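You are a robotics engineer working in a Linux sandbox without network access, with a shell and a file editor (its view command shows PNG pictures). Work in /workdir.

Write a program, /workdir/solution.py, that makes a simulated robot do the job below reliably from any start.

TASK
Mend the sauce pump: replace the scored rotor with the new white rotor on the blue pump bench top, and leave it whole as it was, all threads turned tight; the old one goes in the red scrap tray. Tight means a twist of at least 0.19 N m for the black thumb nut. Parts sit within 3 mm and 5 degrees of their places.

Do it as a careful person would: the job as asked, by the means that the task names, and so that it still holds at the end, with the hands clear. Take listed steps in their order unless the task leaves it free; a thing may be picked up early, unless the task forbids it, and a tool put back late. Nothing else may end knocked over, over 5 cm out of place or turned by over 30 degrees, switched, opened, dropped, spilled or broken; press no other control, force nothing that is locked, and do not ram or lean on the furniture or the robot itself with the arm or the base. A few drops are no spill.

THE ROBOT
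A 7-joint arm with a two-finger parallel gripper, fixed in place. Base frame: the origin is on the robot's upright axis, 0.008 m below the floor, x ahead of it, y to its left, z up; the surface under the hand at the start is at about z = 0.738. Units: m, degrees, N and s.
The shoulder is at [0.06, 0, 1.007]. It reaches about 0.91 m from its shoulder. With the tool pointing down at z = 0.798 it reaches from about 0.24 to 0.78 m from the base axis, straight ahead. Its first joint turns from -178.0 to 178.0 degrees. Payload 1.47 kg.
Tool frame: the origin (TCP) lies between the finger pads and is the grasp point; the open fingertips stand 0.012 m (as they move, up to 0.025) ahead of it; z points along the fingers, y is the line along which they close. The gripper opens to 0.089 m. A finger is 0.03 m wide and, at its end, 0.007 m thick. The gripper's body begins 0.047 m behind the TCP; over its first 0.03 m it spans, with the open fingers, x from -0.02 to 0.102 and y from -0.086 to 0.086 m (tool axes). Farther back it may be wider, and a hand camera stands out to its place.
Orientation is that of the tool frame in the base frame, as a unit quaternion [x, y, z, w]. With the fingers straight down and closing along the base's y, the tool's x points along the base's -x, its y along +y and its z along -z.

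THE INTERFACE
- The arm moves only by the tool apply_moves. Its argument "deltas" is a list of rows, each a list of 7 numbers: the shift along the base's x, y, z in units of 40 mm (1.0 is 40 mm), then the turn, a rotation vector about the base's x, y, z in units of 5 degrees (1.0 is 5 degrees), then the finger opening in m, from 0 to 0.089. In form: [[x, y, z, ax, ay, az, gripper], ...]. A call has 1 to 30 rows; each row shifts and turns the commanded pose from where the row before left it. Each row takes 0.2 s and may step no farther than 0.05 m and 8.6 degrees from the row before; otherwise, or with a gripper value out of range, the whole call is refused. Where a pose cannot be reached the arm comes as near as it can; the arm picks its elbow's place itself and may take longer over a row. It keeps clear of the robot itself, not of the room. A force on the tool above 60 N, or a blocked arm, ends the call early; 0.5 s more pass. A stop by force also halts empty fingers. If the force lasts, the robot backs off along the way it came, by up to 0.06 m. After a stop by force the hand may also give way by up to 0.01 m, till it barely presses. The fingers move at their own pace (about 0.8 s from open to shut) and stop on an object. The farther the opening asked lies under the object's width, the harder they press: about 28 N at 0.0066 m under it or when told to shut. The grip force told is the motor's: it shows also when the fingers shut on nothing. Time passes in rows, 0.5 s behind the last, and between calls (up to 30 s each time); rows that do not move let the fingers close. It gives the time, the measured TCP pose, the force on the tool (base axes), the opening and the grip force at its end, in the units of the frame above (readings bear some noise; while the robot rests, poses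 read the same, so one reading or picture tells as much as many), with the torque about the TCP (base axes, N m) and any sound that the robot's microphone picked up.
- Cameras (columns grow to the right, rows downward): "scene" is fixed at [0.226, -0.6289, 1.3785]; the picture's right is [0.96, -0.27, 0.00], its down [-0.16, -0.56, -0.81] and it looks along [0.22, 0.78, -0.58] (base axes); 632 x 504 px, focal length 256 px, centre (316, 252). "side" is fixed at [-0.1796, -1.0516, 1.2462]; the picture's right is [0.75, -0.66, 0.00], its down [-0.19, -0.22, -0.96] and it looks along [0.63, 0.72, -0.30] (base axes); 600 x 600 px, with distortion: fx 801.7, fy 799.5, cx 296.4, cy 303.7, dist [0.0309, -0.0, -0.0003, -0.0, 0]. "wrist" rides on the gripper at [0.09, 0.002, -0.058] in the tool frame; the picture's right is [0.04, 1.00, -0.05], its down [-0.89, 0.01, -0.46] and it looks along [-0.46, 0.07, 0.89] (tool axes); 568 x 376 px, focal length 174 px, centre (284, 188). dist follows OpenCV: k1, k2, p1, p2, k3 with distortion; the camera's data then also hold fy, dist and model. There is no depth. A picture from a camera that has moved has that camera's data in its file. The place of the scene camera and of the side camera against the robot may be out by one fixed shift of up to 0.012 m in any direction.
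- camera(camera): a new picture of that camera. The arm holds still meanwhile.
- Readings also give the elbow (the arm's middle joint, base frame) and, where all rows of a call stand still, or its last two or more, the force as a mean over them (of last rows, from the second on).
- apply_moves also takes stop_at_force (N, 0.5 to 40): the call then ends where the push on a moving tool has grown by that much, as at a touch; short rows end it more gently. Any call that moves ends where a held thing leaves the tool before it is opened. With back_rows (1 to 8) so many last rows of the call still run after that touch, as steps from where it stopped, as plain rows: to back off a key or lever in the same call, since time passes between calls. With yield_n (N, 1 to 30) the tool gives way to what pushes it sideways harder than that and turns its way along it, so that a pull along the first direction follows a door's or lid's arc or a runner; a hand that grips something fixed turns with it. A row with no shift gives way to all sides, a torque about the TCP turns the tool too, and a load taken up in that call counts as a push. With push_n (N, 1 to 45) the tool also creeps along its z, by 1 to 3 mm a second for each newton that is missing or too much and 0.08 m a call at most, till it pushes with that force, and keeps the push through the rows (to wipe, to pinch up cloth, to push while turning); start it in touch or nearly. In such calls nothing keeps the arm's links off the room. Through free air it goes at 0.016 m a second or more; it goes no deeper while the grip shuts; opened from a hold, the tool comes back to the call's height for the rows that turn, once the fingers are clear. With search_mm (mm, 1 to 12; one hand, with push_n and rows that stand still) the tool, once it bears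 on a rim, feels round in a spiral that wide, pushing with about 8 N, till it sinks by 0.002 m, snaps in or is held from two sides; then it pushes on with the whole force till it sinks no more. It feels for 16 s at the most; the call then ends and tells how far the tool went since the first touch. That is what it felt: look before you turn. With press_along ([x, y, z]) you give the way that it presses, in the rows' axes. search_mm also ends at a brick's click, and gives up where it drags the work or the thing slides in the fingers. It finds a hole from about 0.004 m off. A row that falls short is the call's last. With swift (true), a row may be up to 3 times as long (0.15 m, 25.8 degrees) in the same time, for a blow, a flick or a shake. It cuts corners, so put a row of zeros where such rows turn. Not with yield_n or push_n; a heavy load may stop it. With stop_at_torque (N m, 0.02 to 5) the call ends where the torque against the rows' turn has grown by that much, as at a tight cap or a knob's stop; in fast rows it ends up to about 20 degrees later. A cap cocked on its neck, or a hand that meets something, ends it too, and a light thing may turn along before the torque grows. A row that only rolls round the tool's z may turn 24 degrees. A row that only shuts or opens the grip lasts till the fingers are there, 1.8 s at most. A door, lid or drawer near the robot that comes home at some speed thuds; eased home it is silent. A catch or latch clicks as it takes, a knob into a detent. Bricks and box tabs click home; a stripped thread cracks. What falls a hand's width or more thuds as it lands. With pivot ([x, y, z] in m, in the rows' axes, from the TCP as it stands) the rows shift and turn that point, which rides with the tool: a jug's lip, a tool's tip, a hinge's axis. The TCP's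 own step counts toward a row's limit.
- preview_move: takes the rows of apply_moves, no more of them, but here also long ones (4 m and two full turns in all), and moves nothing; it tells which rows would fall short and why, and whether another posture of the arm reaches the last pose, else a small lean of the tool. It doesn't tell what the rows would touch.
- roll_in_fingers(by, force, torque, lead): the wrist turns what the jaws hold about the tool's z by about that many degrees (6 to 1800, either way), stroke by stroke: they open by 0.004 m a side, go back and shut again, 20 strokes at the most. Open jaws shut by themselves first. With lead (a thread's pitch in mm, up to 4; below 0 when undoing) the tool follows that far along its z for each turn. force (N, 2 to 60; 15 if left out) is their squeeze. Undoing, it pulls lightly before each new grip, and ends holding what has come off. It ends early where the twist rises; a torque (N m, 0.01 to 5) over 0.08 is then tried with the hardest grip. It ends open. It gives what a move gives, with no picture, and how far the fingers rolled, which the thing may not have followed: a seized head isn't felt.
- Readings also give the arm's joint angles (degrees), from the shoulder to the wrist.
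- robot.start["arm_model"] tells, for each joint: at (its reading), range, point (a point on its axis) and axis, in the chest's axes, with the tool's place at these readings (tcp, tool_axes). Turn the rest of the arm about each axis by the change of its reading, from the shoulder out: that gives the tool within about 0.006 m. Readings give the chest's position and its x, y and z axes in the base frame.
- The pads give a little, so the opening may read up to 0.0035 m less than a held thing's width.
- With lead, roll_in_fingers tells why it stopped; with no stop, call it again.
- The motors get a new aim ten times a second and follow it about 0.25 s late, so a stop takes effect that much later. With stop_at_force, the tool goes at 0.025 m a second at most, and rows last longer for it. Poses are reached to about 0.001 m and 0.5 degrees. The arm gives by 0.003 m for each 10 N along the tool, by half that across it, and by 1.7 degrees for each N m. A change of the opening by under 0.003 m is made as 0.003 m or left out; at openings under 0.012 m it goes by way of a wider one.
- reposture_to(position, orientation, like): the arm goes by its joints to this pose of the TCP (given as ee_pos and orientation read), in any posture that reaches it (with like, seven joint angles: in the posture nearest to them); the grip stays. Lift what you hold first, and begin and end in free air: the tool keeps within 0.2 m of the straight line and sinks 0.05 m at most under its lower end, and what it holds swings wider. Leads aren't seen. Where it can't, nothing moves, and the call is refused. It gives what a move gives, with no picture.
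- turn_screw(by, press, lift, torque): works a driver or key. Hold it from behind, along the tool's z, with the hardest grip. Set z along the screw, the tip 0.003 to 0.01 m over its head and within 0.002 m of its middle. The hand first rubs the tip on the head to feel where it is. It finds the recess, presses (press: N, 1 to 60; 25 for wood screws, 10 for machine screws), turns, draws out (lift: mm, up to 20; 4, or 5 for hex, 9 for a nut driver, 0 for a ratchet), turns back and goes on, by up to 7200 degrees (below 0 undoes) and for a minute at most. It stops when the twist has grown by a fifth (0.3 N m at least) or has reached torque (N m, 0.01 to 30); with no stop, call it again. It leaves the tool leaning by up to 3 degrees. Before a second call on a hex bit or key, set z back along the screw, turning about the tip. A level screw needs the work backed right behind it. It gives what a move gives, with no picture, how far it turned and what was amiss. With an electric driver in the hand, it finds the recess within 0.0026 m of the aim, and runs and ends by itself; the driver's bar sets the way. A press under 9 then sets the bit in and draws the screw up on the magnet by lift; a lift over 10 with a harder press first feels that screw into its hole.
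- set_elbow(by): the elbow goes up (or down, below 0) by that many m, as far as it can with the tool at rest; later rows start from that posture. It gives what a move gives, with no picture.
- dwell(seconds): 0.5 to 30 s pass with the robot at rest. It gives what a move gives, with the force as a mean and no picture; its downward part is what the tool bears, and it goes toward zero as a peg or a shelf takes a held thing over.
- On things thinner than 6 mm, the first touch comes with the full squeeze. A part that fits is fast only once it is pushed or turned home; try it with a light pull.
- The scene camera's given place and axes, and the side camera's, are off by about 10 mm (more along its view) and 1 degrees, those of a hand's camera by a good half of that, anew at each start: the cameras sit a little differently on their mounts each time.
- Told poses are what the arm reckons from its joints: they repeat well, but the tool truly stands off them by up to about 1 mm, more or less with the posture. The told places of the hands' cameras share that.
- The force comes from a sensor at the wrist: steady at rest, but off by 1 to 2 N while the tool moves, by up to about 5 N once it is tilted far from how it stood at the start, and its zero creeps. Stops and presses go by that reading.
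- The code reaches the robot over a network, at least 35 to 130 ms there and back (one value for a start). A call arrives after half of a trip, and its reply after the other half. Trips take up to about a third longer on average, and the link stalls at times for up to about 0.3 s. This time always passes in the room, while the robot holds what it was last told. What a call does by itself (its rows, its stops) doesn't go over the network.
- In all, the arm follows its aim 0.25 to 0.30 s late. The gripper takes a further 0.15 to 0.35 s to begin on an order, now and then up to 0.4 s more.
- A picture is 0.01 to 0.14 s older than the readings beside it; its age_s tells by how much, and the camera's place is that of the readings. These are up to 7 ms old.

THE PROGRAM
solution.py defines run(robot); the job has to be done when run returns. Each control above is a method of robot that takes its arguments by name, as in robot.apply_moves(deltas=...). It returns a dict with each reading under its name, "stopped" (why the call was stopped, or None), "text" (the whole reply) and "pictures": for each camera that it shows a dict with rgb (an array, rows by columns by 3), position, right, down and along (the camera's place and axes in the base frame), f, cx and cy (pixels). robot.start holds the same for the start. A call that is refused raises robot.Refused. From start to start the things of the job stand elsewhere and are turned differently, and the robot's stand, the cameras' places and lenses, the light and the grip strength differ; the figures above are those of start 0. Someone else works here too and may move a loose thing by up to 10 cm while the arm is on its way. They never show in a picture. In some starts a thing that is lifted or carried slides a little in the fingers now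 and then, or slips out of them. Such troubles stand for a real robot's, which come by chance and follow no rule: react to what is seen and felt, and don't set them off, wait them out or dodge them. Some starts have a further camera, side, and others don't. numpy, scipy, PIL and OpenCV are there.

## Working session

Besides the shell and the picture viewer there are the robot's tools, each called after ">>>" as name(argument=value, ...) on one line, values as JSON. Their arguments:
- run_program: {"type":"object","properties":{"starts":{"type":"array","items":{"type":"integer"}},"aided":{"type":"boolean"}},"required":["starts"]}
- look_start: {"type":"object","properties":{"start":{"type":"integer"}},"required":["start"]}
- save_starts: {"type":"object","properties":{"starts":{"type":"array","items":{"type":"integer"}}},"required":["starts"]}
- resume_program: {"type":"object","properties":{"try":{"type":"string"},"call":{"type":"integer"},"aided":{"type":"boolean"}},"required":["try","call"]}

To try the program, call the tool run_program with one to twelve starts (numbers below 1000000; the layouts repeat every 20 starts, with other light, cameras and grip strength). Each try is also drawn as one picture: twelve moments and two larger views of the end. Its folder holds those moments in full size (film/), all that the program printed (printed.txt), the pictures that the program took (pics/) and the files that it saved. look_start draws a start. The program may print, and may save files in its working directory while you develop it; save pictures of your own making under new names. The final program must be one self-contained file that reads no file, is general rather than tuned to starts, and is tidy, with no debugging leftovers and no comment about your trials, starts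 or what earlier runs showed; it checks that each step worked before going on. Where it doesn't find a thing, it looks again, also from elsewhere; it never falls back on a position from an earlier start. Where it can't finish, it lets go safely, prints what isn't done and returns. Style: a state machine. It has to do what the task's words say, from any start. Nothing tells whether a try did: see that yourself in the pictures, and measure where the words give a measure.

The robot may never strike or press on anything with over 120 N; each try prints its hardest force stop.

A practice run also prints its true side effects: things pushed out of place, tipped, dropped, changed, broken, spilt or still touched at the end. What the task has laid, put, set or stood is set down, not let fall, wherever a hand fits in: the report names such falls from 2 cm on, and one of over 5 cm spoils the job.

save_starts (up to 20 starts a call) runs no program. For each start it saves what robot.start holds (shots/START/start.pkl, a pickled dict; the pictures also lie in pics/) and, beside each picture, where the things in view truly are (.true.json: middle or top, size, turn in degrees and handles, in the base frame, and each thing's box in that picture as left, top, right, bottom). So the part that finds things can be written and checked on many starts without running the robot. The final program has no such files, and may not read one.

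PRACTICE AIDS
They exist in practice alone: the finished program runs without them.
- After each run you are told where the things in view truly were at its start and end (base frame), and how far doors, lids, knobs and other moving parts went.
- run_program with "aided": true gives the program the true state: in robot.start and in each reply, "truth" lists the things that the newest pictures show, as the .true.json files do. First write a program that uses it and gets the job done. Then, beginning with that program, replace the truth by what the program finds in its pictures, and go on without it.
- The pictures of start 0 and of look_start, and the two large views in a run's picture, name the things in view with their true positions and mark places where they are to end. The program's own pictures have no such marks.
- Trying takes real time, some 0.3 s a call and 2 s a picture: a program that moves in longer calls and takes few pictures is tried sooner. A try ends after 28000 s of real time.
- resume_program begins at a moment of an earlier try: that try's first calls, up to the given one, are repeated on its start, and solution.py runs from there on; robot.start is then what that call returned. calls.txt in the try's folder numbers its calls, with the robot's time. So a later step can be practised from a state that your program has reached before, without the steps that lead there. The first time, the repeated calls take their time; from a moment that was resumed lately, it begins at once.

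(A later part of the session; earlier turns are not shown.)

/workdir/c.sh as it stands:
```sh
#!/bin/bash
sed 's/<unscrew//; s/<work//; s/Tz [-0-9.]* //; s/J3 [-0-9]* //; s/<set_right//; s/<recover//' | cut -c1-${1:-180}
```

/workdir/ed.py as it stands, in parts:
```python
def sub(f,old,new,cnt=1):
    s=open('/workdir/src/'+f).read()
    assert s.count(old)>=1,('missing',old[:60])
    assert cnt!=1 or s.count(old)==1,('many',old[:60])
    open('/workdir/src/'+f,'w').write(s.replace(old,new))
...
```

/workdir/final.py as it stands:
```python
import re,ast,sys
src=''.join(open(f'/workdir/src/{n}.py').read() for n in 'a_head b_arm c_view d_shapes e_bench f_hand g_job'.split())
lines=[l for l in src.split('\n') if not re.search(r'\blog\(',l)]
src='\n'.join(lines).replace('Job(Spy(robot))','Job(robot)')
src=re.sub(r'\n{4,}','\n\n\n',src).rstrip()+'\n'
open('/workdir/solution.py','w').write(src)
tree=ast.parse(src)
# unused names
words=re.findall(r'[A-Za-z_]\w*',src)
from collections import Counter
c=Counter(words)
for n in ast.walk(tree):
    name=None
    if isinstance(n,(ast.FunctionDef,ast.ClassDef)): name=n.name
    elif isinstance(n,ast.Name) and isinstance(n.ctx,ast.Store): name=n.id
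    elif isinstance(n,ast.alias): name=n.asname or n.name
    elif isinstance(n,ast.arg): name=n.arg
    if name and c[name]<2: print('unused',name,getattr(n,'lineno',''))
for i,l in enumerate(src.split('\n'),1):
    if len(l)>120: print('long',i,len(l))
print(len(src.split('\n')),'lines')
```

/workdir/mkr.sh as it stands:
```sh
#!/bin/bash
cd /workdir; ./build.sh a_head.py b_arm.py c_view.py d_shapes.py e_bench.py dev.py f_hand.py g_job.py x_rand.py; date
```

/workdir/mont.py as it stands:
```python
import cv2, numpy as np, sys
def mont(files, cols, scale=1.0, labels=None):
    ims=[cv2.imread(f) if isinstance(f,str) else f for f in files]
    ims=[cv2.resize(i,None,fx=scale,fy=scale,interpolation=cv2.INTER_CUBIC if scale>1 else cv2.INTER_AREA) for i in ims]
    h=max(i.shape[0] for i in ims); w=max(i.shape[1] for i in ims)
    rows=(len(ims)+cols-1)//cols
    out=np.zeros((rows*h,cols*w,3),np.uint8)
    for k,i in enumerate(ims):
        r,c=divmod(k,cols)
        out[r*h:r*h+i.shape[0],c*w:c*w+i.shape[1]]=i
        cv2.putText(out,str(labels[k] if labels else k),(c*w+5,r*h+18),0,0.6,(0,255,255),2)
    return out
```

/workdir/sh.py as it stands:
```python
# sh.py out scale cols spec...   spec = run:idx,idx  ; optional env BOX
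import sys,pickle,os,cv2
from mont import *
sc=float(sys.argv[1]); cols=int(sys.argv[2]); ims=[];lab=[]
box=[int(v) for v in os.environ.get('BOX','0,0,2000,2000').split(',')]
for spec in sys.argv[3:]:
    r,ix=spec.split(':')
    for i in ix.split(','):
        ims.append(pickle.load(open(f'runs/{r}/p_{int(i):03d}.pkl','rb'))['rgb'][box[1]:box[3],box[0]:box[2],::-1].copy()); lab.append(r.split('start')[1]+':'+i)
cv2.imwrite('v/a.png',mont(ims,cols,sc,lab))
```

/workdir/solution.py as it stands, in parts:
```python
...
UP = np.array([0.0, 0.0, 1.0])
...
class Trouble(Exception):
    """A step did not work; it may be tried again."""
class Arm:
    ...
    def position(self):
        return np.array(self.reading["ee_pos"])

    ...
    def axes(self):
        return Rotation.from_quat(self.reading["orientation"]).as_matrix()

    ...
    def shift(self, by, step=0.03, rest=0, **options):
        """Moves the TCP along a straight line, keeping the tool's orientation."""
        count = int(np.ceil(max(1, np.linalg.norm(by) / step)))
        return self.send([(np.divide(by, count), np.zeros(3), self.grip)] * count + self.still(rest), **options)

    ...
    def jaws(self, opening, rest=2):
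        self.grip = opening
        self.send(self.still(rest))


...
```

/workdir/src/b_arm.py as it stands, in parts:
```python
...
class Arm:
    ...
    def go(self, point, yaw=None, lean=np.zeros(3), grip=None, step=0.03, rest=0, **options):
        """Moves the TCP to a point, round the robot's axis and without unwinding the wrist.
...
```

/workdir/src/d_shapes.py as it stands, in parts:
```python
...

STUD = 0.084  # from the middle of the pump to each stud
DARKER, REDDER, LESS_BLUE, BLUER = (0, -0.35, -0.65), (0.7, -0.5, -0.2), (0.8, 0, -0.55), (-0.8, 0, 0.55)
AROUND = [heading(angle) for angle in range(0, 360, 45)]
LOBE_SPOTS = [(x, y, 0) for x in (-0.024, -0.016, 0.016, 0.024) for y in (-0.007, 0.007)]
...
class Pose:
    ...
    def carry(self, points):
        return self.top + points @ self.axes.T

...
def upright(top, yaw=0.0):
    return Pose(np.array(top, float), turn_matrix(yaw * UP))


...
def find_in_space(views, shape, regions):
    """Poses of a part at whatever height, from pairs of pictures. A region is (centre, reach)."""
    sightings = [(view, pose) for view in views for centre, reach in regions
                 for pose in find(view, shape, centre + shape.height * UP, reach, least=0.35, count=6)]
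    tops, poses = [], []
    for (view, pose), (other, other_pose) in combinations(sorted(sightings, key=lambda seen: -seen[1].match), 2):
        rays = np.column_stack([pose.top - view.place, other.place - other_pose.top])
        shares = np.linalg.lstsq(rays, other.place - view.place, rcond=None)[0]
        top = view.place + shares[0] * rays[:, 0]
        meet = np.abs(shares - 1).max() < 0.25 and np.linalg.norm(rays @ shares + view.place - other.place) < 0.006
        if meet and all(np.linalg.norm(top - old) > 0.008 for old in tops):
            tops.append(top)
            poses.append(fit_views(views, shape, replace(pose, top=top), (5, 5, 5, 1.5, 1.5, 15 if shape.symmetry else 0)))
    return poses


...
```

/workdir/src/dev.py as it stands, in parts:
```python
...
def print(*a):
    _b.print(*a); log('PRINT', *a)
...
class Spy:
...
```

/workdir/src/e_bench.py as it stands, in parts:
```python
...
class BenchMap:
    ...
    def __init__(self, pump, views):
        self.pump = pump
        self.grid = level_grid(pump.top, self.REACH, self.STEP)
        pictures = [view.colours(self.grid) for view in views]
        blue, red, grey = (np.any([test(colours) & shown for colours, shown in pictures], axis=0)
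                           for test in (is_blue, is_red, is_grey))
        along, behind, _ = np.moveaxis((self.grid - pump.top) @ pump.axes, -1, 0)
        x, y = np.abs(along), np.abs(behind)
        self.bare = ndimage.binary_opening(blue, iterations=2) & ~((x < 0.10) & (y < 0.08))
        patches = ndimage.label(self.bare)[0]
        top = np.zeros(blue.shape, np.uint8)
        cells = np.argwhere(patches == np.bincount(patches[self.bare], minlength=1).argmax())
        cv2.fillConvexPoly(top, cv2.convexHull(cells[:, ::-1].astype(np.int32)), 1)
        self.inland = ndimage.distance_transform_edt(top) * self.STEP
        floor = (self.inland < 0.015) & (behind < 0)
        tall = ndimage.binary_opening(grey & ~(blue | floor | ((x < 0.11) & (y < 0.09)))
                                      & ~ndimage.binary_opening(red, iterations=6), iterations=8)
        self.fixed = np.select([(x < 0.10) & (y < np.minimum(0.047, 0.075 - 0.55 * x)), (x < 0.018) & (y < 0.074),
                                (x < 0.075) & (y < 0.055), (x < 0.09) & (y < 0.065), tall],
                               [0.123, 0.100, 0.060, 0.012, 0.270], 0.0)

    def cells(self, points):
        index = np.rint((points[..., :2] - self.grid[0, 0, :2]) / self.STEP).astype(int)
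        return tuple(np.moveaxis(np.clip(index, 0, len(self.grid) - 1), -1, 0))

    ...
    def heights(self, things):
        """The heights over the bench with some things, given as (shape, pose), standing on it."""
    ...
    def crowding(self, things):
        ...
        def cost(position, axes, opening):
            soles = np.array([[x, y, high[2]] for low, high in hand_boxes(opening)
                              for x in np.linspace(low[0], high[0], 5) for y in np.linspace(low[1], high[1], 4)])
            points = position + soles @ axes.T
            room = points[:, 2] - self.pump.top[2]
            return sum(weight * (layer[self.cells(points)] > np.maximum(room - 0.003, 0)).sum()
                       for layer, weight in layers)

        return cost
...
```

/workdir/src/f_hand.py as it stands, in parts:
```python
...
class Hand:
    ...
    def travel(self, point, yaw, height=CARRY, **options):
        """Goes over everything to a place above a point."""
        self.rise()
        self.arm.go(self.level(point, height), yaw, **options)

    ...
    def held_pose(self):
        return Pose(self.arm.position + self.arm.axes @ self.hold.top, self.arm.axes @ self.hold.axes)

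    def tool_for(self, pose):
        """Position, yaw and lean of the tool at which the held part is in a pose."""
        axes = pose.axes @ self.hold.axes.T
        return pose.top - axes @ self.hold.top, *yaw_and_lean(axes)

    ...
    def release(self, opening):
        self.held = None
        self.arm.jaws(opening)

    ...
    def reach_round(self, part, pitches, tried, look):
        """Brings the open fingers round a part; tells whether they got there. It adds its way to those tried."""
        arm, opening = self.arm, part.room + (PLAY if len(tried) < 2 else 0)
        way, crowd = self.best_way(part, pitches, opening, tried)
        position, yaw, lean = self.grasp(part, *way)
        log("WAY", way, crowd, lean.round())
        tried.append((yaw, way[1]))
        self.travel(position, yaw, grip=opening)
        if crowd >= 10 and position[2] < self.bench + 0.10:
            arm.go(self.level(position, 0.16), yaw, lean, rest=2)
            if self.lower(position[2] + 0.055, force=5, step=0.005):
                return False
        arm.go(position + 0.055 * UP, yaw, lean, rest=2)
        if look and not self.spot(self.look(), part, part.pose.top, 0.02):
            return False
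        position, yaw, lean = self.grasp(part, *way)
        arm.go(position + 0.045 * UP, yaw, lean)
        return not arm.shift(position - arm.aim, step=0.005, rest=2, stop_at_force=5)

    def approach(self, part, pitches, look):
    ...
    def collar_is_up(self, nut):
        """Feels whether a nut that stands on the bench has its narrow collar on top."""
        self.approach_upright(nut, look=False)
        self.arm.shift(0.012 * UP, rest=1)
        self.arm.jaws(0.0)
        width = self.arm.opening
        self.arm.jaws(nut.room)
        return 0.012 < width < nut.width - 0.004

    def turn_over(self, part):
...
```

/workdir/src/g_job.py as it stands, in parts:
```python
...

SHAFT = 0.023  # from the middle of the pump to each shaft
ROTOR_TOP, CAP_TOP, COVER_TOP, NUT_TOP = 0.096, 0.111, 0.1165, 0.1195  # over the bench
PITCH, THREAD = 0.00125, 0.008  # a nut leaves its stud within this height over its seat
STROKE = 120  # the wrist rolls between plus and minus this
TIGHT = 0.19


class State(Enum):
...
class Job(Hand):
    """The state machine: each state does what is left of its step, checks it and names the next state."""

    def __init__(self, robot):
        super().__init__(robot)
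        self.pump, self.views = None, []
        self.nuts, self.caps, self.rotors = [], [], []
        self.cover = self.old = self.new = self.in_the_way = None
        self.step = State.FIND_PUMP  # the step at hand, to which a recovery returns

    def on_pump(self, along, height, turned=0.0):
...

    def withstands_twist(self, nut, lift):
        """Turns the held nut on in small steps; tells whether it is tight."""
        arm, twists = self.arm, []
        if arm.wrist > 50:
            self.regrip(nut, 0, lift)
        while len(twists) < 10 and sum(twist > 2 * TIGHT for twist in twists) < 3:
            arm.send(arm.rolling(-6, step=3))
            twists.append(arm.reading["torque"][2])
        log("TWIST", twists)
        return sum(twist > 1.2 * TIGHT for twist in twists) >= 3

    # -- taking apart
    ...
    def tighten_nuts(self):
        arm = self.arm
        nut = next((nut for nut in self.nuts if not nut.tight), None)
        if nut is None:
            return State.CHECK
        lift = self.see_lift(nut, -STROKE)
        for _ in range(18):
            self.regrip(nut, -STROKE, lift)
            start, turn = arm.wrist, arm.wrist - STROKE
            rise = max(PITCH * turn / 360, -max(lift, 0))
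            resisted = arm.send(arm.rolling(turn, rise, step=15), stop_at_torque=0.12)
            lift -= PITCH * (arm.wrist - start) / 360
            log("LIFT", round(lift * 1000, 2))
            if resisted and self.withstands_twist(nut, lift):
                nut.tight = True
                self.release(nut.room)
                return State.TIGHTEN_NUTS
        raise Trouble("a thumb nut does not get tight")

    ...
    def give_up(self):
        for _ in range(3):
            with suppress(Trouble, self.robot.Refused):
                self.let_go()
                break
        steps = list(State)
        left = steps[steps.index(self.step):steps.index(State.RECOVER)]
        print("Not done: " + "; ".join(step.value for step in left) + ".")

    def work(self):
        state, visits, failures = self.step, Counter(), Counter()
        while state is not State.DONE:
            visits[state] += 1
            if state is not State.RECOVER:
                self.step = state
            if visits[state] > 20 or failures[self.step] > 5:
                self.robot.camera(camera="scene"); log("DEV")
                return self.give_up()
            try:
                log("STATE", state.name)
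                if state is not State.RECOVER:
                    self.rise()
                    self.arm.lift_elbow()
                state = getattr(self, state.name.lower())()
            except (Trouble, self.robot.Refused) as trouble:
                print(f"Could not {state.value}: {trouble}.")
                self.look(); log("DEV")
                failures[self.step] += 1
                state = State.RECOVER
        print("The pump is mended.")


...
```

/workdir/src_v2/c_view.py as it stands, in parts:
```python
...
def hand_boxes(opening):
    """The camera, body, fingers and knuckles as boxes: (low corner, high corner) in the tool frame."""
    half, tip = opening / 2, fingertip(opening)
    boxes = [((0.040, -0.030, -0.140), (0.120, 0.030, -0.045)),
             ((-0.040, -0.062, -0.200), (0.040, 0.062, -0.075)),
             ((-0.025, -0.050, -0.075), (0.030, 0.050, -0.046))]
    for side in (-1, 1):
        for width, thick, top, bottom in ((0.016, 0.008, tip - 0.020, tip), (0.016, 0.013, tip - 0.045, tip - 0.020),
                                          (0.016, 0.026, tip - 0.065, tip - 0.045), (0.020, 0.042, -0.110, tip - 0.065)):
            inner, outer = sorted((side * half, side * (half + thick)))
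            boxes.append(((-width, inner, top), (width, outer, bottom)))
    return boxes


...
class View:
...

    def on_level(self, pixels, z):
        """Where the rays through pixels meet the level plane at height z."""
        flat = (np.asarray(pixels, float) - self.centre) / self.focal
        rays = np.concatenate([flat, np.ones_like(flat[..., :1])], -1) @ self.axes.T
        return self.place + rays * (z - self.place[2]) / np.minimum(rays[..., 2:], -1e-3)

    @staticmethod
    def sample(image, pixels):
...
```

View /workdir/v/a.png

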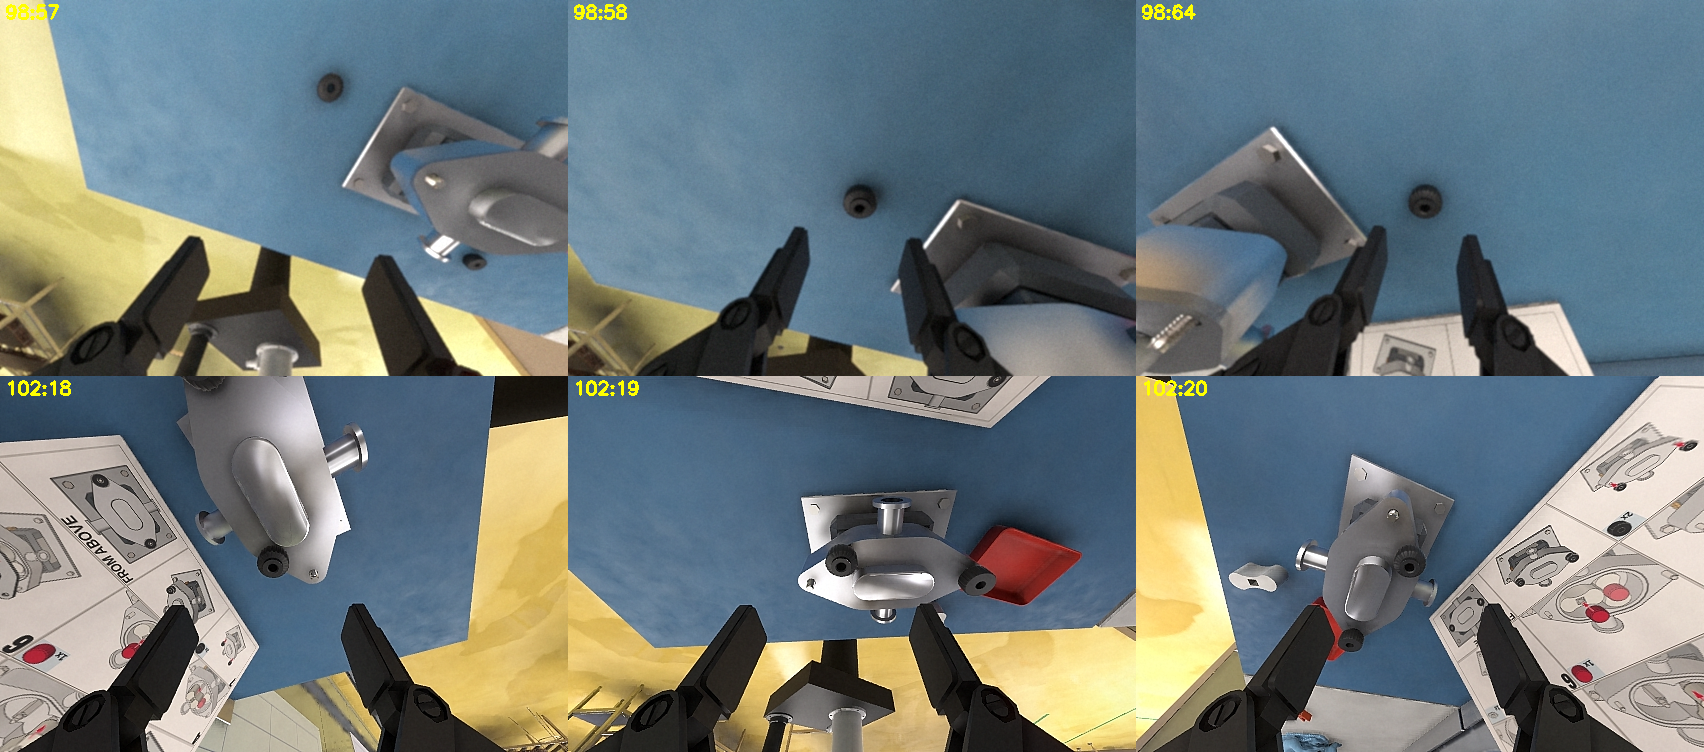

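```bash
cd /workdir && sed -n 128,142p runs/024_start98/log.txt | ./c.sh 150; sed -n 466,476p runs/024_start98/log.txt | ./c.sh 150; echo; grep -h "jaws<collar_is_up" runs/02*/log.txt | grep -oE "op [0-9.]+/[0-9]+" | grep -v "/0" | sort | uniq -c
```

```text
#112 PIC 23 look<look_down<locate<approach
WAY (0, 0) 0 [0. 0. 0.]
#113 t208 go<travel<reach_round<approach [349.7 589.4 896.2] F [ 0.   0.2 -0.5] op 56.0/0 yaw -133.5 lean 0.1 J7 22  
#114 t210 go<reach_round<approach<approach_upright [349.6 588.7 811.6] F [-0.   0.3 -0.4] op 56.0/0 yaw -133.3 lean 0.1 J7 23  
#115 t211 go<reach_round<approach<approach_upright [349.9 588.6 801.5] F [-0.1 -0.1 -0.2] op 56.0/0 yaw -133.3 lean 0.1 J7 23  
#116 t214 shift<reach_round<approach<approach_upright [350.5 588.5 757.1] F [-0.   0.1  0. ] op 56.0/0 yaw -133.3 lean 0.1 J7 24 {'stop_at_force': 5} 
#117 t215 shift<collar_is_up [350.5 588.6 769.2] F [-0.1  0.1 -0.3] op 56.0/0 yaw -133.3 lean 0.1 J7 23  
#118 t217 jaws<collar_is_up [350.5 588.6 769.1] F [ 0.   0.1 -0.2] op 0.0/20 yaw -133.3 lean 0.1 J7 23  
#119 t218 jaws<collar_is_up [350.5 588.6 769.1] F [ 0.1  0.1 -0.3] op 44.0/0 yaw -133.3 lean 0.1 J7 23  
STATE UNSCREW
#120 t220 go<rise [350.5 588.9 897.3] F [-0.1 -0.1  0. ] op 44.0/0 yaw -133.3 lean 0.1 J7 22  
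#121 t224 go<travel<see_lift<take_nut_off [570.5 410.2 896.7] F [0.2 0.1 0.1] op 44.0/0 yaw 99.3 lean 0.3 J7 115  
#122 t226 go<see_lift<take_nut_off [570.4 410.3 895.5] F [ 0.  -0.  -0.1] op 44.0/0 yaw 98.9 lean 0.3 J7 116  
#123 PIC 24 look<see_lift<take_nut_off
NUT 0.03 0.76
WAY (0, 0) 2 [0. 0. 0.]
#384 t694 go<travel<reach_round<approach [402.9 621.9 896.9] F [ 0.1 -0.4  0.4] op 55.6/0 yaw 180.0 lean 3.1 J7 60  
#385 t696 go<reach_round<approach<approach_upright [403.7 622.  811.6] F [-0.  -0.  -0.3] op 55.6/0 yaw -179.9 lean 0.0 J7 60  
#386 t697 go<reach_round<approach<approach_upright [403.5 621.5 801.3] F [-0.2 -0.3  0. ] op 55.6/0 yaw -179.9 lean 0.0 J7 60  
#387 t700 shift<reach_round<approach<approach_upright [403.6 621.5 756. ] F [-0.  -0.3  0. ] op 55.6/0 yaw -179.9 lean 0.0 J7 60 {'stop_at_force': 5} 
#388 t701 shift<collar_is_up [403.3 621.1 768. ] F [0.1 0.2 0.3] op 55.6/0 yaw -179.9 lean 0.0 J7 60  
#389 t702 jaws<collar_is_up [403.4 621.2 768. ] F [0.2 0.2 0.1] op 16.8/28 yaw -179.9 lean 0.0 J7 60  
#390 t704 jaws<collar_is_up [403.4 621.2 768. ] F [0.2 0.2 0.1] op 44.0/0 yaw -179.9 lean 0.0 J7 60  
#391 t706 go<rise<travel<look_down [403.4 621.1 896.3] F [-0.4  0.1 -0.6] op 44.0/0 yaw -179.9 lean 3.1 J7 60  
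#392 t708 go<travel<look_down<locate [379.4 578.7 919.9] F [-0.1 -0.1  0.2] op 88.8/0 yaw -119.0 lean 0.3 J7 1  
#393 PIC 75 look<look_down<locate<approach

      1 op 0.0/20
      1 op 16.7/28
      5 op 16.8/28
      1 op 17.1/28
      1 op 17.2/27
      2 op 17.5/28
      1 op 17.6/28
      1 op 17.6/29
      1 op 17.7/28
      1 op 17.8/28
      2 op 18.0/28
      1 op 18.1/28
      1 op 28.9/28
      1 op 29.1/28
      2 op 29.2/28
      1 op 29.5/28
      1 op 29.6/27
      5 op 29.6/28
      1 op 29.7/27
      1 op 29.9/28
      1 op 30.0/27
      3 op 30.0/28
```

```bash
cd /workdir && cp -r src src_v3 && cat ed.py | head -20 && python - <<'EOF'
from ed import *
sub('f_hand.py','''        self.arm.shift(0.012 * UP, rest=1)
        self.arm.jaws(0.0)
        width = self.arm.opening
        self.arm.jaws(nut.room)
        return 0.012 < width < nut.width - 0.004
''','''        for rise in (0.0105, -0.002, -0.002):
            self.arm.shift(rise * UP, rest=1)
            self.arm.jaws(0.0)
            width = self.arm.opening
            self.arm.jaws(nut.room)
            if width > 0.012:
                return width < nut.width - 0.004
        raise Trouble("the fingers do not feel the thumb nut")
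''')
sub('f_hand.py','''        return not arm.shift(position - arm.aim, step=0.005, rest=2, stop_at_force=5)
''','''        touched = arm.shift(position - arm.aim, step=0.005, rest=2, stop_at_force=5)
        return not touched or arm.position[2] < position[2] + 0.003
''')
sub('e_bench.py','''        self.fixed = np.select([(x < 0.10) & (y < np.minimum(0.047, 0.075 - 0.55 * x)), (x < 0.018) & (y < 0.074),
                                (x < 0.075) & (y < 0.055), (x < 0.09) & (y < 0.065), tall],
                               [0.123, 0.100, 0.060, 0.012, 0.270], 0.0)
''','''        knobs = np.minimum(np.hypot(np.maximum(x - SHAFT, 0), y), np.hypot(x - STUD, y)) < 0.018
        flange = (x < 0.10) & (y < np.minimum(0.047, 0.075 - 0.55 * x))
        pipes, body, plate = (x < 0.018) & (y < 0.074), (x < 0.075) & (y < 0.055), (x < 0.09) & (y < 0.065)
        self.fixed = np.select([knobs, flange, pipes, body, plate, tall], [0.123, 0.108, 0.100, 0.060, 0.012, 0.270])
''')
sub('e_bench.py','''            room = points[:, 2] - self.pump.top[2]
            return sum(weight * (layer[self.cells(points)] > np.maximum(room - 0.003, 0)).sum()
                       for layer, weight in layers)
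''','''            cells, room = self.cells(points), points[:, 2] - self.pump.top[2]
            close = sum(weight * (layer[cells] > np.maximum(room - 0.003, 0)).sum() for layer, weight in layers)
            return close + 400 * (heights[cells] > room + 0.012).sum()
''')
sub('g_job.py','''SHAFT = 0.023  # from the middle of the pump to each shaft
''','')
sub('d_shapes.py','''STUD = 0.084  # from the middle of the pump to each stud
DARKER, REDDER, LESS_BLUE, BLUER = (0, -0.35, -0.65), (0.7, -0.5, -0.2), (0.8, 0, -0.55), (-0.8, 0, 0.55)
''','''STUD, SHAFT = 0.084, 0.023  # from the middle of the pump to each stud and to each shaft
DARKER, REDDER, LESS_BLUE = (0, -0.35, -0.65), (0.7, -0.5, -0.2), (0.8, 0, -0.55)
''')
sub('d_shapes.py','''    tops, poses = [], []
''','''    tops, poses, leeway = [], [], (5, 5, 5, 1.5, 1.5, 15 if shape.symmetry else 0)
''')
sub('d_shapes.py','''replace(pose, top=top), (5, 5, 5, 1.5, 1.5, 15 if shape.symmetry else 0)))''','''replace(pose, top=top), leeway))''')
sub('c_view.py','''        for width, thick, top, bottom in ((0.016, 0.008, tip - 0.020, tip), (0.016, 0.013, tip - 0.045, tip - 0.020),
                                          (0.016, 0.026, tip - 0.065, tip - 0.045), (0.020, 0.042, -0.110, tip - 0.065)):
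            inner, outer = sorted((side * half, side * (half + thick)))
            boxes.append(((-width, inner, top), (width, outer, bottom)))
''','''@@''')
sub('c_view.py','''    for side in (-1, 1):
@@''','''    links = [(0.016, 0.008, tip - 0.020, tip), (0.016, 0.013, tip - 0.045, tip - 0.020),
             (0.016, 0.026, tip - 0.065, tip - 0.045), (0.020, 0.042, -0.110, tip - 0.065)]
    for side, (width, thick, top, bottom) in product((-1, 1), links):
        inner, outer = sorted((side * half, side * (half + thick)))
        boxes.append(((-width, inner, top), (width, outer, bottom)))
''')
sub('c_view.py','''    def on_level(self, pixels, z):
        """Where the rays through pixels meet the level plane at height z."""
        flat = (np.asarray(pixels, float) - self.centre) / self.focal
        rays = np.concatenate([flat, np.ones_like(flat[..., :1])], -1) @ self.axes.T
        return self.place + rays * (z - self.place[2]) / np.minimum(rays[..., 2:], -1e-3)

''','')
sub('g_job.py','''        return sum(twist > 1.2 * TIGHT for twist in twists) >= 3
''','''        return sorted(twists)[-3]
''')
sub('g_job.py','''    def withstands_twist(self, nut, lift):
        """Turns the held nut on in small steps; tells whether it is tight."""''','''    def twist_home(self, nut, lift):
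        """Turns the held nut on in small steps; gives the twist that it withstood in three of them."""''')
sub('g_job.py','''            if resisted and self.withstands_twist(nut, lift):
                nut.tight = True
''','''            twist = self.twist_home(nut, lift) if resisted else 0.0
            if twist > 1.2 * TIGHT:
                print(f"A thumb nut is tight at {twist:.2f} N m.")
                nut.tight = True
''')
sub('g_job.py','''TIGHT = 0.19
''','''TIGHT = 0.19  # N m
''')
sub('g_job.py','''    """The state machine: each state does what is left of its step, checks it and names the next state."""
''','''    """The state machine.

    Each state has a method of its name, which does what is left of its step, checks it and gives the next state.
    """
''')
sub('g_job.py','''            except (Trouble, self.robot.Refused) as trouble:''','''            except self.troubles as trouble:''')
sub('g_job.py','''suppress(Trouble, self.robot.Refused)''','''suppress(*self.troubles)''')
sub('g_job.py','''        self.pump, self.views = None, []
''','''        self.troubles = (Trouble, robot.Refused, ValueError, cv2.error)  # the last two come of useless pictures
        self.pump, self.views = None, []
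''')
EOF
python final.py; grep -n "^def is_blue" -B8 solution.py | head -20; cat src/x_drop.py | head -70
```

```text
def sub(f,old,new,cnt=1):
    s=open('/workdir/src/'+f).read()
    assert s.count(old)>=1,('missing',old[:60])
    assert cnt!=1 or s.count(old)==1,('many',old[:60])
    open('/workdir/src/'+f,'w').write(s.replace(old,new))
def between(f,a,b,new):
    s=open('/workdir/src/'+f).read()
    i=s.index(a); j=s.index(b,i+1) if b else len(s)
    open('/workdir/src/'+f,'w').write(s[:i]+new+s[j:])
unused survey 1268
unused unscrew 1361
unused lift_cover 1368
unused inspect 1374
unused pull_caps 1396
unused scrap_old 1416
unused fit_rotors 1477
unused fit_caps 1484
unused fit_cover 1503
unused start_nuts 1514
unused tighten_nuts 1533
unused recover 1576
1615 lines
290-
291-def level_grid(centre, reach, step):
292-    """Points of a level square round a centre; x grows along the first index."""
293-    ticks = np.arange(-reach, reach + step / 2, step)
294-    x, y = np.meshgrid(ticks, ticks, indexing="ij")
295-    return centre + np.stack([x, y, np.zeros_like(x)], -1)
296-
297-
298:def is_blue(rgb):


import random as _random, os as _os
class Exp(Job):
    def drop(self, target):
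        arm, part = self.arm, self.held
        rnd = _random.Random(_os.getcwd() + str(self.robot.calls) + str(arm.position))
        name = {NUT: 'black thumb nut', CAP: 'red rotor cap', COVER: 'pump cover', SCORED: 'scored rotor'}[part.shape]
        mode = rnd.choice(['up', 'out', 'out', 'back', 'back'])
        if part.shape is COVER and rnd.random() < 0.6: mode = 'up'
        home = self.level(arm.aim, CARRY)
        self.held = None
        if mode == 'up':
            a, b = arm.aim, home; k = rnd.uniform(0, 1)
        else:
            arm.go(home); far = self.level(target, CARRY)
            if mode == 'back':
                arm.go(far); a, b = far, home; k = rnd.uniform(0.1, 0.9)
            else:
                a, b = home, far; k = rnd.uniform(0.0, 0.6)
        n = int(np.ceil(np.linalg.norm(b - a) / 0.03)); k = int(k * n)
        rows = [((b - a) / n, np.zeros(3), part.width + 0.003 if k <= i < k + 3 else 0.0) for i in range(n)]
        rows += [(np.zeros(3), np.zeros(3), part.width + 0.003)] * max(0, k + 3 - n)
        rows = rows[:k + 4]
        try: arm.send(rows)
        except Trouble: pass
        arm.jaws(part.room); arm.send(arm.still(6))
        at = arm.position
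        self.rise()
        for wrist in (0, 90, -90):
            self.look_down(at, 0.27, wrist)
        ts = [t for t in self.robot.truth if t['name'] == name]
        known = [p.pose.top for p in self.parts if p is not part and p.shape is part.shape and p.pose is not None]
        ts = [t for t in ts if all(span(np.array(t['centre']) - q) > 0.012 for q in known)]
        if not ts:
            log('DROP', name, mode, 'UNSEEN'); part.pose = None; return
        t = min(ts, key=lambda t: span(np.array(t['centre']) - at))
        c = np.array(t['centre'])
        log('DROP', name, mode, 'hand', ((at - self.pump.top) @ self.pump.axes * 1000).round(), 'part', ((c - self.pump.top) @ self.pump.axes * 1000).round(), 'tilt', t.get('tilt'), 'pic', self.robot.n + 1)
        if arm.radius(c) < 0.75 and c[2] > self.bench - 0.02:
            for wrist in (-100, 0, 100):
                self.confirm_view(c, wrist)
        part.pose = upright(c + part.shape.height / 2 * UP, t['yaw'])
        if part.shape is COVER and c[2] > self.bench + 0.05:
            if t.get('tilt', 0) < 4 and span(c - self.pump.top) < 0.003:
                part.seated = True; self.skip = True
            else:
                raise SystemExit
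    def confirm_view(self, c, wrist):
        self.travel(c, self.arm.yaw_for(c, wrist), 0.19, grip=self.arm.WIDE, rest=2); self.look()
    def park(self):
        part = self.held
        if part.shape is COVER and (getattr(self, 'skip', False) or _random.Random(str(self.arm.position)).random() < 0.5):
            return Job.park(self)
        spots = self.map.free_spots(part.shape, self.arm.yaw, self.others(part), self.arm.position)
        self.drop([s for s in spots if 0.33 < self.arm.radius(s) < 0.66][0])
    def lift_cover(self):
        Job.lift_cover(self)
        return State.LIFT_COVER if self.cover.seated else State.INSPECT
    def scrap_old(self):
        self.take_out(self.old, 0.04, 12); self.drop(self.tray.top); return State.DONE
    def recover(self):
        return State.DONE


def run(robot):
    try: Exp(Spy(robot)).work()
    except SystemExit: pass
```

```bash
cd /workdir && cat > src/x_flange.py <<'EOF'


import random as _random
class Exp(Job):
    todo = None
    def park(self):
        if self.todo is None:
            self.todo = [(-49, 28), (-57, 0), (5, -34), (25, 34), (-45, -27)]
            _random.Random(str(self.arm.position)).shuffle(self.todo); self.todo = self.todo[:1]
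        if not self.todo:
            return Job.park(self)
        x, y = self.todo.pop(); part = self.held
        print('PLACE', x, y)
        pose = upright(self.pump.carry(np.array([x, y, 120.5]) / 1000), self.held_pose().yaw)
        position, yaw, lean = self.tool_for(pose)
        self.travel(position, yaw); self.arm.go(position + 0.016 * UP, rest=2)
        part.pose, part.astray = pose, True
        self.release(part.room)
        raise Trouble('placed')
    def unscrew(self):
        return Job.unscrew(self) if self.todo is None else State.DONE


def run(robot):
    Exp(Spy(robot)).work()
EOF
./build.sh a_head.py b_arm.py c_view.py d_shapes.py e_bench.py dev.py f_hand.py g_job.py x_flange.py
```

```text
1700 ../solution.py
```

>>> run_program(starts=[102,1,2,3,4,5], aided=true)

```text
start 102: the program ran to its end; ended at 873 s after 405 calls; force stops 0; side effects: none; picture: runs/025_start102/film.png
truly, at the start (base frame, m): white rotor middle [0.537, 0.145, 0.739], turned 57.0 degrees; pump cover middle [0.586, 0.349, 0.83], turned -49.0 degrees; black thumb nut middle [0.531, 0.412, 0.834], turned -49.0 degrees; black thumb nut middle [0.641, 0.285, 0.834], turned -49.0 degrees; scrap tray top [0.69, 0.145, 0.728], turned 111.0 degrees; red scrap tray middle [0.69, 0.145, 0.739], turned 111.0 degrees
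truly, at the end (base frame, m): white rotor middle [0.537, 0.145, 0.739], turned 57.0 degrees; pump cover middle [0.586, 0.349, 0.83], turned -49.0 degrees; black thumb nut middle [0.577, 0.403, 0.837], turned -45.0 degrees; black thumb nut middle [0.641, 0.285, 0.834], turned -49.0 degrees; scrap tray top [0.69, 0.145, 0.728], turned 111.0 degrees
PLACE -49 28
Could not take the thumb nuts off: placed.
Could not get over a failed step: the thumb nut is nowhere to be seen.
Could not get over a failed step: the thumb nut is nowhere to be seen.
Could not get over a failed step: the thumb nut is nowhere to be seen.
Could not get over a failed step: the thumb nut is nowhere to be seen.
Could not get over a failed step: the thumb nut is nowhere to be seen.
Not done: take the thumb nuts off; take the cover off; tell which rotor is scored; pull the red caps off; put the scored rotor in the scrap tray; fit the new rotor; press the red caps on; put the cover back; start the thumb nuts on their studs; turn the thumb nuts tight; check the finished job.

start 1: the program ran to its end; ended at 844 s after 387 calls; force stops 0; side effects: none; picture: runs/025_start1/film.png
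truly, at the start (base frame, m): white rotor middle [0.564, 0.101, 0.752], turned -119.0 degrees; pump cover middle [0.404, 0.383, 0.844], turned -41.0 degrees; black thumb nut middle [0.341, 0.439, 0.847], turned -41.0 degrees; black thumb nut middle [0.467, 0.327, 0.848], turned 117.0 degrees; scrap tray top [0.4, 0.208, 0.741], turned -12.0 degrees; red scrap tray middle [0.4, 0.208, 0.752], turned -12.0 degrees
truly, at the end (base frame, m): white rotor middle [0.564, 0.101, 0.752], turned -119.0 degrees; pump cover middle [0.404, 0.383, 0.844], turned -41.0 degrees; black thumb nut middle [0.353, 0.393, 0.851], turned -51.0 degrees; black thumb nut middle [0.467, 0.327, 0.848], turned 117.0 degrees; scrap tray top [0.4, 0.208, 0.741], turned -12.0 degrees; red scrap tray middle [0.4, 0.208, 0.752], turned -12.0 degrees; leaflet middle [0.657, 0.524, 0.87], turned -50.0 degrees
PLACE -45 -27
Could not take the thumb nuts off: placed.
Could not get over a failed step: the thumb nut is nowhere to be seen.
Could not get over a failed step: the thumb nut is nowhere to be seen.
Could not get over a failed step: the thumb nut is nowhere to be seen.
Could not get over a failed step: the thumb nut is nowhere to be seen.
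Could not get over a failed step: the thumb nut is nowhere to be seen.
Not done: take the thumb nuts off; take the cover off; tell which rotor is scored; pull the red caps off; put the scored rotor in the scrap tray; fit the new rotor; press the red caps on; put the cover back; start the thumb nuts on their studs; turn the thumb nuts tight; check the finished job.

start 2: the program ran to its end; ended at 705 s after 361 calls; force stops 0; side effects: none; picture: runs/025_start2/film.png
truly, at the start (base frame, m): white rotor middle [0.537, 0.145, 0.739], turned 57.0 degrees; pump cover middle [0.586, 0.349, 0.83], turned -49.0 degrees; black thumb nut middle [0.532, 0.412, 0.834], turned -49.0 degrees; black thumb nut middle [0.641, 0.285, 0.834], turned -49.0 degrees; scrap tray top [0.691, 0.145, 0.728], turned 111.0 degrees
truly, at the end (base frame, m): 
PLACE 25 34
Could not take the thumb nuts off: placed.
Could not get over a failed step: the fingers do not get round the thumb nut.
Could not get over a failed step: the fingers do not get round the thumb nut.
Could not get over a failed step: the fingers do not get round the thumb nut.
Could not get over a failed step: the fingers do not get round the thumb nut.
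Could not get over a failed step: the fingers do not get round the thumb nut.
Not done: take the thumb nuts off; take the cover off; tell which rotor is scored; pull the red caps off; put the scored rotor in the scrap tray; fit the new rotor; press the red caps on; put the cover back; start the thumb nuts on their studs; turn the thumb nuts tight; check the finished job.

start 3: the program ran to its end; ended at 312 s after 164 calls; force stops 0; side effects: none; picture: runs/025_start3/film.png
truly, at the start (base frame, m): white rotor middle [0.059, -0.726, 0.746], turned 52.0 degrees; pump cover middle [0.379, -0.499, 0.837], turned -129.0 degrees; black thumb nut middle [0.431, -0.433, 0.841], turned -129.0 degrees; black thumb nut middle [0.326, -0.564, 0.843], turned -152.0 degrees; scrap tray top [0.25, -0.62, 0.735], turned -30.0 degrees
truly, at the end (base frame, m): white rotor middle [0.059, -0.726, 0.746], turned 52.0 degrees; pump cover middle [0.38, -0.499, 0.837], turned -129.0 degrees; black thumb nut middle [0.5, -0.368, 0.74], turned -76.0 degrees; black thumb nut middle [0.326, -0.564, 0.843], turned -152.0 degrees; scrap tray top [0.25, -0.62, 0.735], turned -30.0 degrees; leaflet middle [0.624, -0.628, 0.863], turned -112.0 degrees; red scrap tray middle [0.25, -0.62, 0.746], turned -30.0 degrees
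PLACE -49 28
Could not take the thumb nuts off: placed.
The pump is mended.

start 4: the program ran to its end; ended at 243 s after 132 calls; force stops 0; side effects: none; picture: runs/025_start4/film.png
truly, at the start (base frame, m): white rotor middle [0.335, 0.571, 0.741], turned 101.0 degrees; pump cover middle [0.153, 0.636, 0.833], turned -5.0 degrees; black thumb nut middle [0.07, 0.643, 0.836], turned -5.0 degrees; black thumb nut middle [0.237, 0.629, 0.839], turned -24.0 degrees; scrap tray top [0.493, 0.528, 0.73], turned 3.0 degrees
truly, at the end (base frame, m): white rotor middle [0.335, 0.571, 0.741], turned 101.0 degrees; pump cover middle [0.152, 0.636, 0.833], turned -5.0 degrees; black thumb nut middle [-0.037, 0.646, 0.735], turned 16.0 degrees; black thumb nut middle [0.237, 0.629, 0.839], turned -24.0 degrees; scrap tray top [0.493, 0.528, 0.73], turned 3.0 degrees; leaflet middle [0.281, 0.922, 0.859], turned -7.0 degrees
PLACE 25 34
Could not take the thumb nuts off: placed.
Could not get over a failed step: the thumb nut is caught.
The pump is mended.

start 5: the program ran to its end; ended at 303 s after 158 calls; force stops 0; side effects: none; picture: runs/025_start5/film.png
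truly, at the start (base frame, m): white rotor middle [0.093, -0.75, 0.74], turned 119.0 degrees; pump cover middle [0.378, -0.553, 0.831], turned -138.0 degrees; black thumb nut middle [0.44, -0.498, 0.837], turned 111.0 degrees; black thumb nut middle [0.315, -0.609, 0.835], turned -138.0 degrees; scrap tray top [0.151, -0.625, 0.729], turned 35.0 degrees
truly, at the end (base frame, m): white rotor middle [0.093, -0.75, 0.74], turned 119.0 degrees; pump cover middle [0.378, -0.553, 0.831], turned -138.0 degrees; black thumb nut middle [0.528, -0.454, 0.734], turned -150.0 degrees; black thumb nut middle [0.315, -0.609, 0.835], turned -138.0 degrees; scrap tray top [0.151, -0.625, 0.729], turned 35.0 degrees; leaflet middle [0.453, -0.751, 0.857], turned -140.0 degrees; red scrap tray middle [0.151, -0.625, 0.74], turned 35.0 degrees
PLACE -49 28
Could not take the thumb nuts off: placed.
The pump is mended.
```

```bash
cd /workdir && for s in 102 1 2 4; do echo == $s; grep -nE "HUNT|STRAY|WAY|PRINT" runs/025_start$s/log.txt | head -12 | cut -c1-150; done; grep -n "PIC" runs/025_start102/log.txt | sed -n 12,22p;  python sh.py 1 3 025_start102:18,19,20 025_start1:18,19,20
```

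```text
== 102
84:PRINT PLACE -49 28
89:PRINT Could not take the thumb nuts off: placed.
106:HUNT True [0.5774 0.4048 0.8446] 0.69 [(True, 0.58), (False, 0.54)]
119:HUNT False [0.5829 0.4055 0.8404] 0.63 [(True, 0.59)]
132:HUNT False [0.5805 0.2733 0.8415] 0.51 []
151:HUNT False [0.6257 0.3016 0.8517] 0.63 []
164:HUNT False [0.6621 0.2632 0.8356] 0.64 []
165:PRINT Could not get over a failed step: the thumb nut is nowhere to be seen.
181:HUNT True [0.5775 0.4051 0.8446] 0.69 [(True, 0.59)]
194:HUNT False [0.5747 0.4019 0.8534] 0.59 [(True, 0.58)]
207:HUNT False [0.5512 0.1313 0.7539] 0.53 []
226:HUNT True [0.5777 0.4042 0.845 ] 0.62 [(True, 0.58), (False, 0.53)]
== 1
84:PRINT PLACE -45 -27
89:PRINT Could not take the thumb nuts off: placed.
106:HUNT False [0.3483 0.3856 0.8532] 0.65 [(True, 0.61), (False, 0.54)]
119:HUNT True [0.3501 0.3906 0.8591] 0.61 [(True, 0.56), (False, 0.54)]
138:HUNT False [0.4793 0.3105 0.8658] 0.64 []
157:HUNT False [0.3565 0.3915 0.8651] 0.56 [(True, 0.58)]
158:PRINT Could not get over a failed step: the thumb nut is nowhere to be seen.
174:HUNT True [0.3508 0.3907 0.8585] 0.66 [(True, 0.6)]
187:HUNT False [0.352  0.3917 0.8623] 0.65 [(True, 0.6), (False, 0.51)]
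206:HUNT False [0.4791 0.3106 0.8654] 0.64 []
225:HUNT False [0.3515 0.3936 0.8667] 0.56 [(True, 0.6), (False, 0.54)]
226:PRINT Could not get over a failed step: the thumb nut is nowhere to be seen.
== 2
83:PRINT PLACE 25 34
88:PRINT Could not take the thumb nuts off: placed.
105:HUNT True [0.6775 0.394  0.7379] 0.91 [(True, 0.91), (False, 0.67)]
106:STRAY True [26. 99. 18.] 0.0
109:WAY (15, 0) 7218 [ 3. -4.  0.]
119:WAY (210, 0) 9919 [ 3. -4.  0.]
129:WAY (165, 0) 12361 [ 3. -4.  0.]
139:WAY (30, 20) 13550 [ 13. -22.   0.]
146:WAY (330, 0) 13814 [ 3. -4.  0.]
153:PRINT Could not get over a failed step: the fingers do not get round the thumb nut.
171:HUNT True [0.6779 0.3936 0.7387] 0.91 [(True, 0.89), (False, 0.71)]
172:STRAY True [26. 99. 18.] 0.0
== 4
85:PRINT PLACE 25 34
90:PRINT Could not take the thumb nuts off: placed.
107:HUNT True [0.1763 0.6718 0.8454] 0.89 [(True, 0.86)]
108:STRAY True [ 20.  38. 119.] 8.537736462515939e-07
109:WAY (60, 0) 3036 [0. 0. 0.]
116:PRINT Could not get over a failed step: the thumb nut is caught.
141:HUNT True [-0.0363  0.6463  0.745 ] 0.89 [(True, 1.0), (False, 0.59)]
142:STRAY True [-190.   -5.   18.] 0.0
145:WAY (180, 0) 0 [0. 0. 0.]
156:PRINT The pump is mended.
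37:#32 PIC 12 look<look_down<survey<work
42:#35 PIC 13 look<see_lift<take_nut_off<unscrew
90:#80 PIC 14 look<work
95:#83 PIC 15 look<sight<hunt<retrieve
97:#85 PIC 16 look<sight<hunt<retrieve
99:#87 PIC 17 look<sight<hunt<retrieve
101:#89 PIC 18 look<sight<hunt<retrieve
103:#91 PIC 19 look<sight<hunt<retrieve
105:#93 PIC 20 look<sight<hunt<retrieve
108:#95 PIC 21 look<sight<hunt<retrieve
110:#97 PIC 22 look<sight<hunt<retrieve
```

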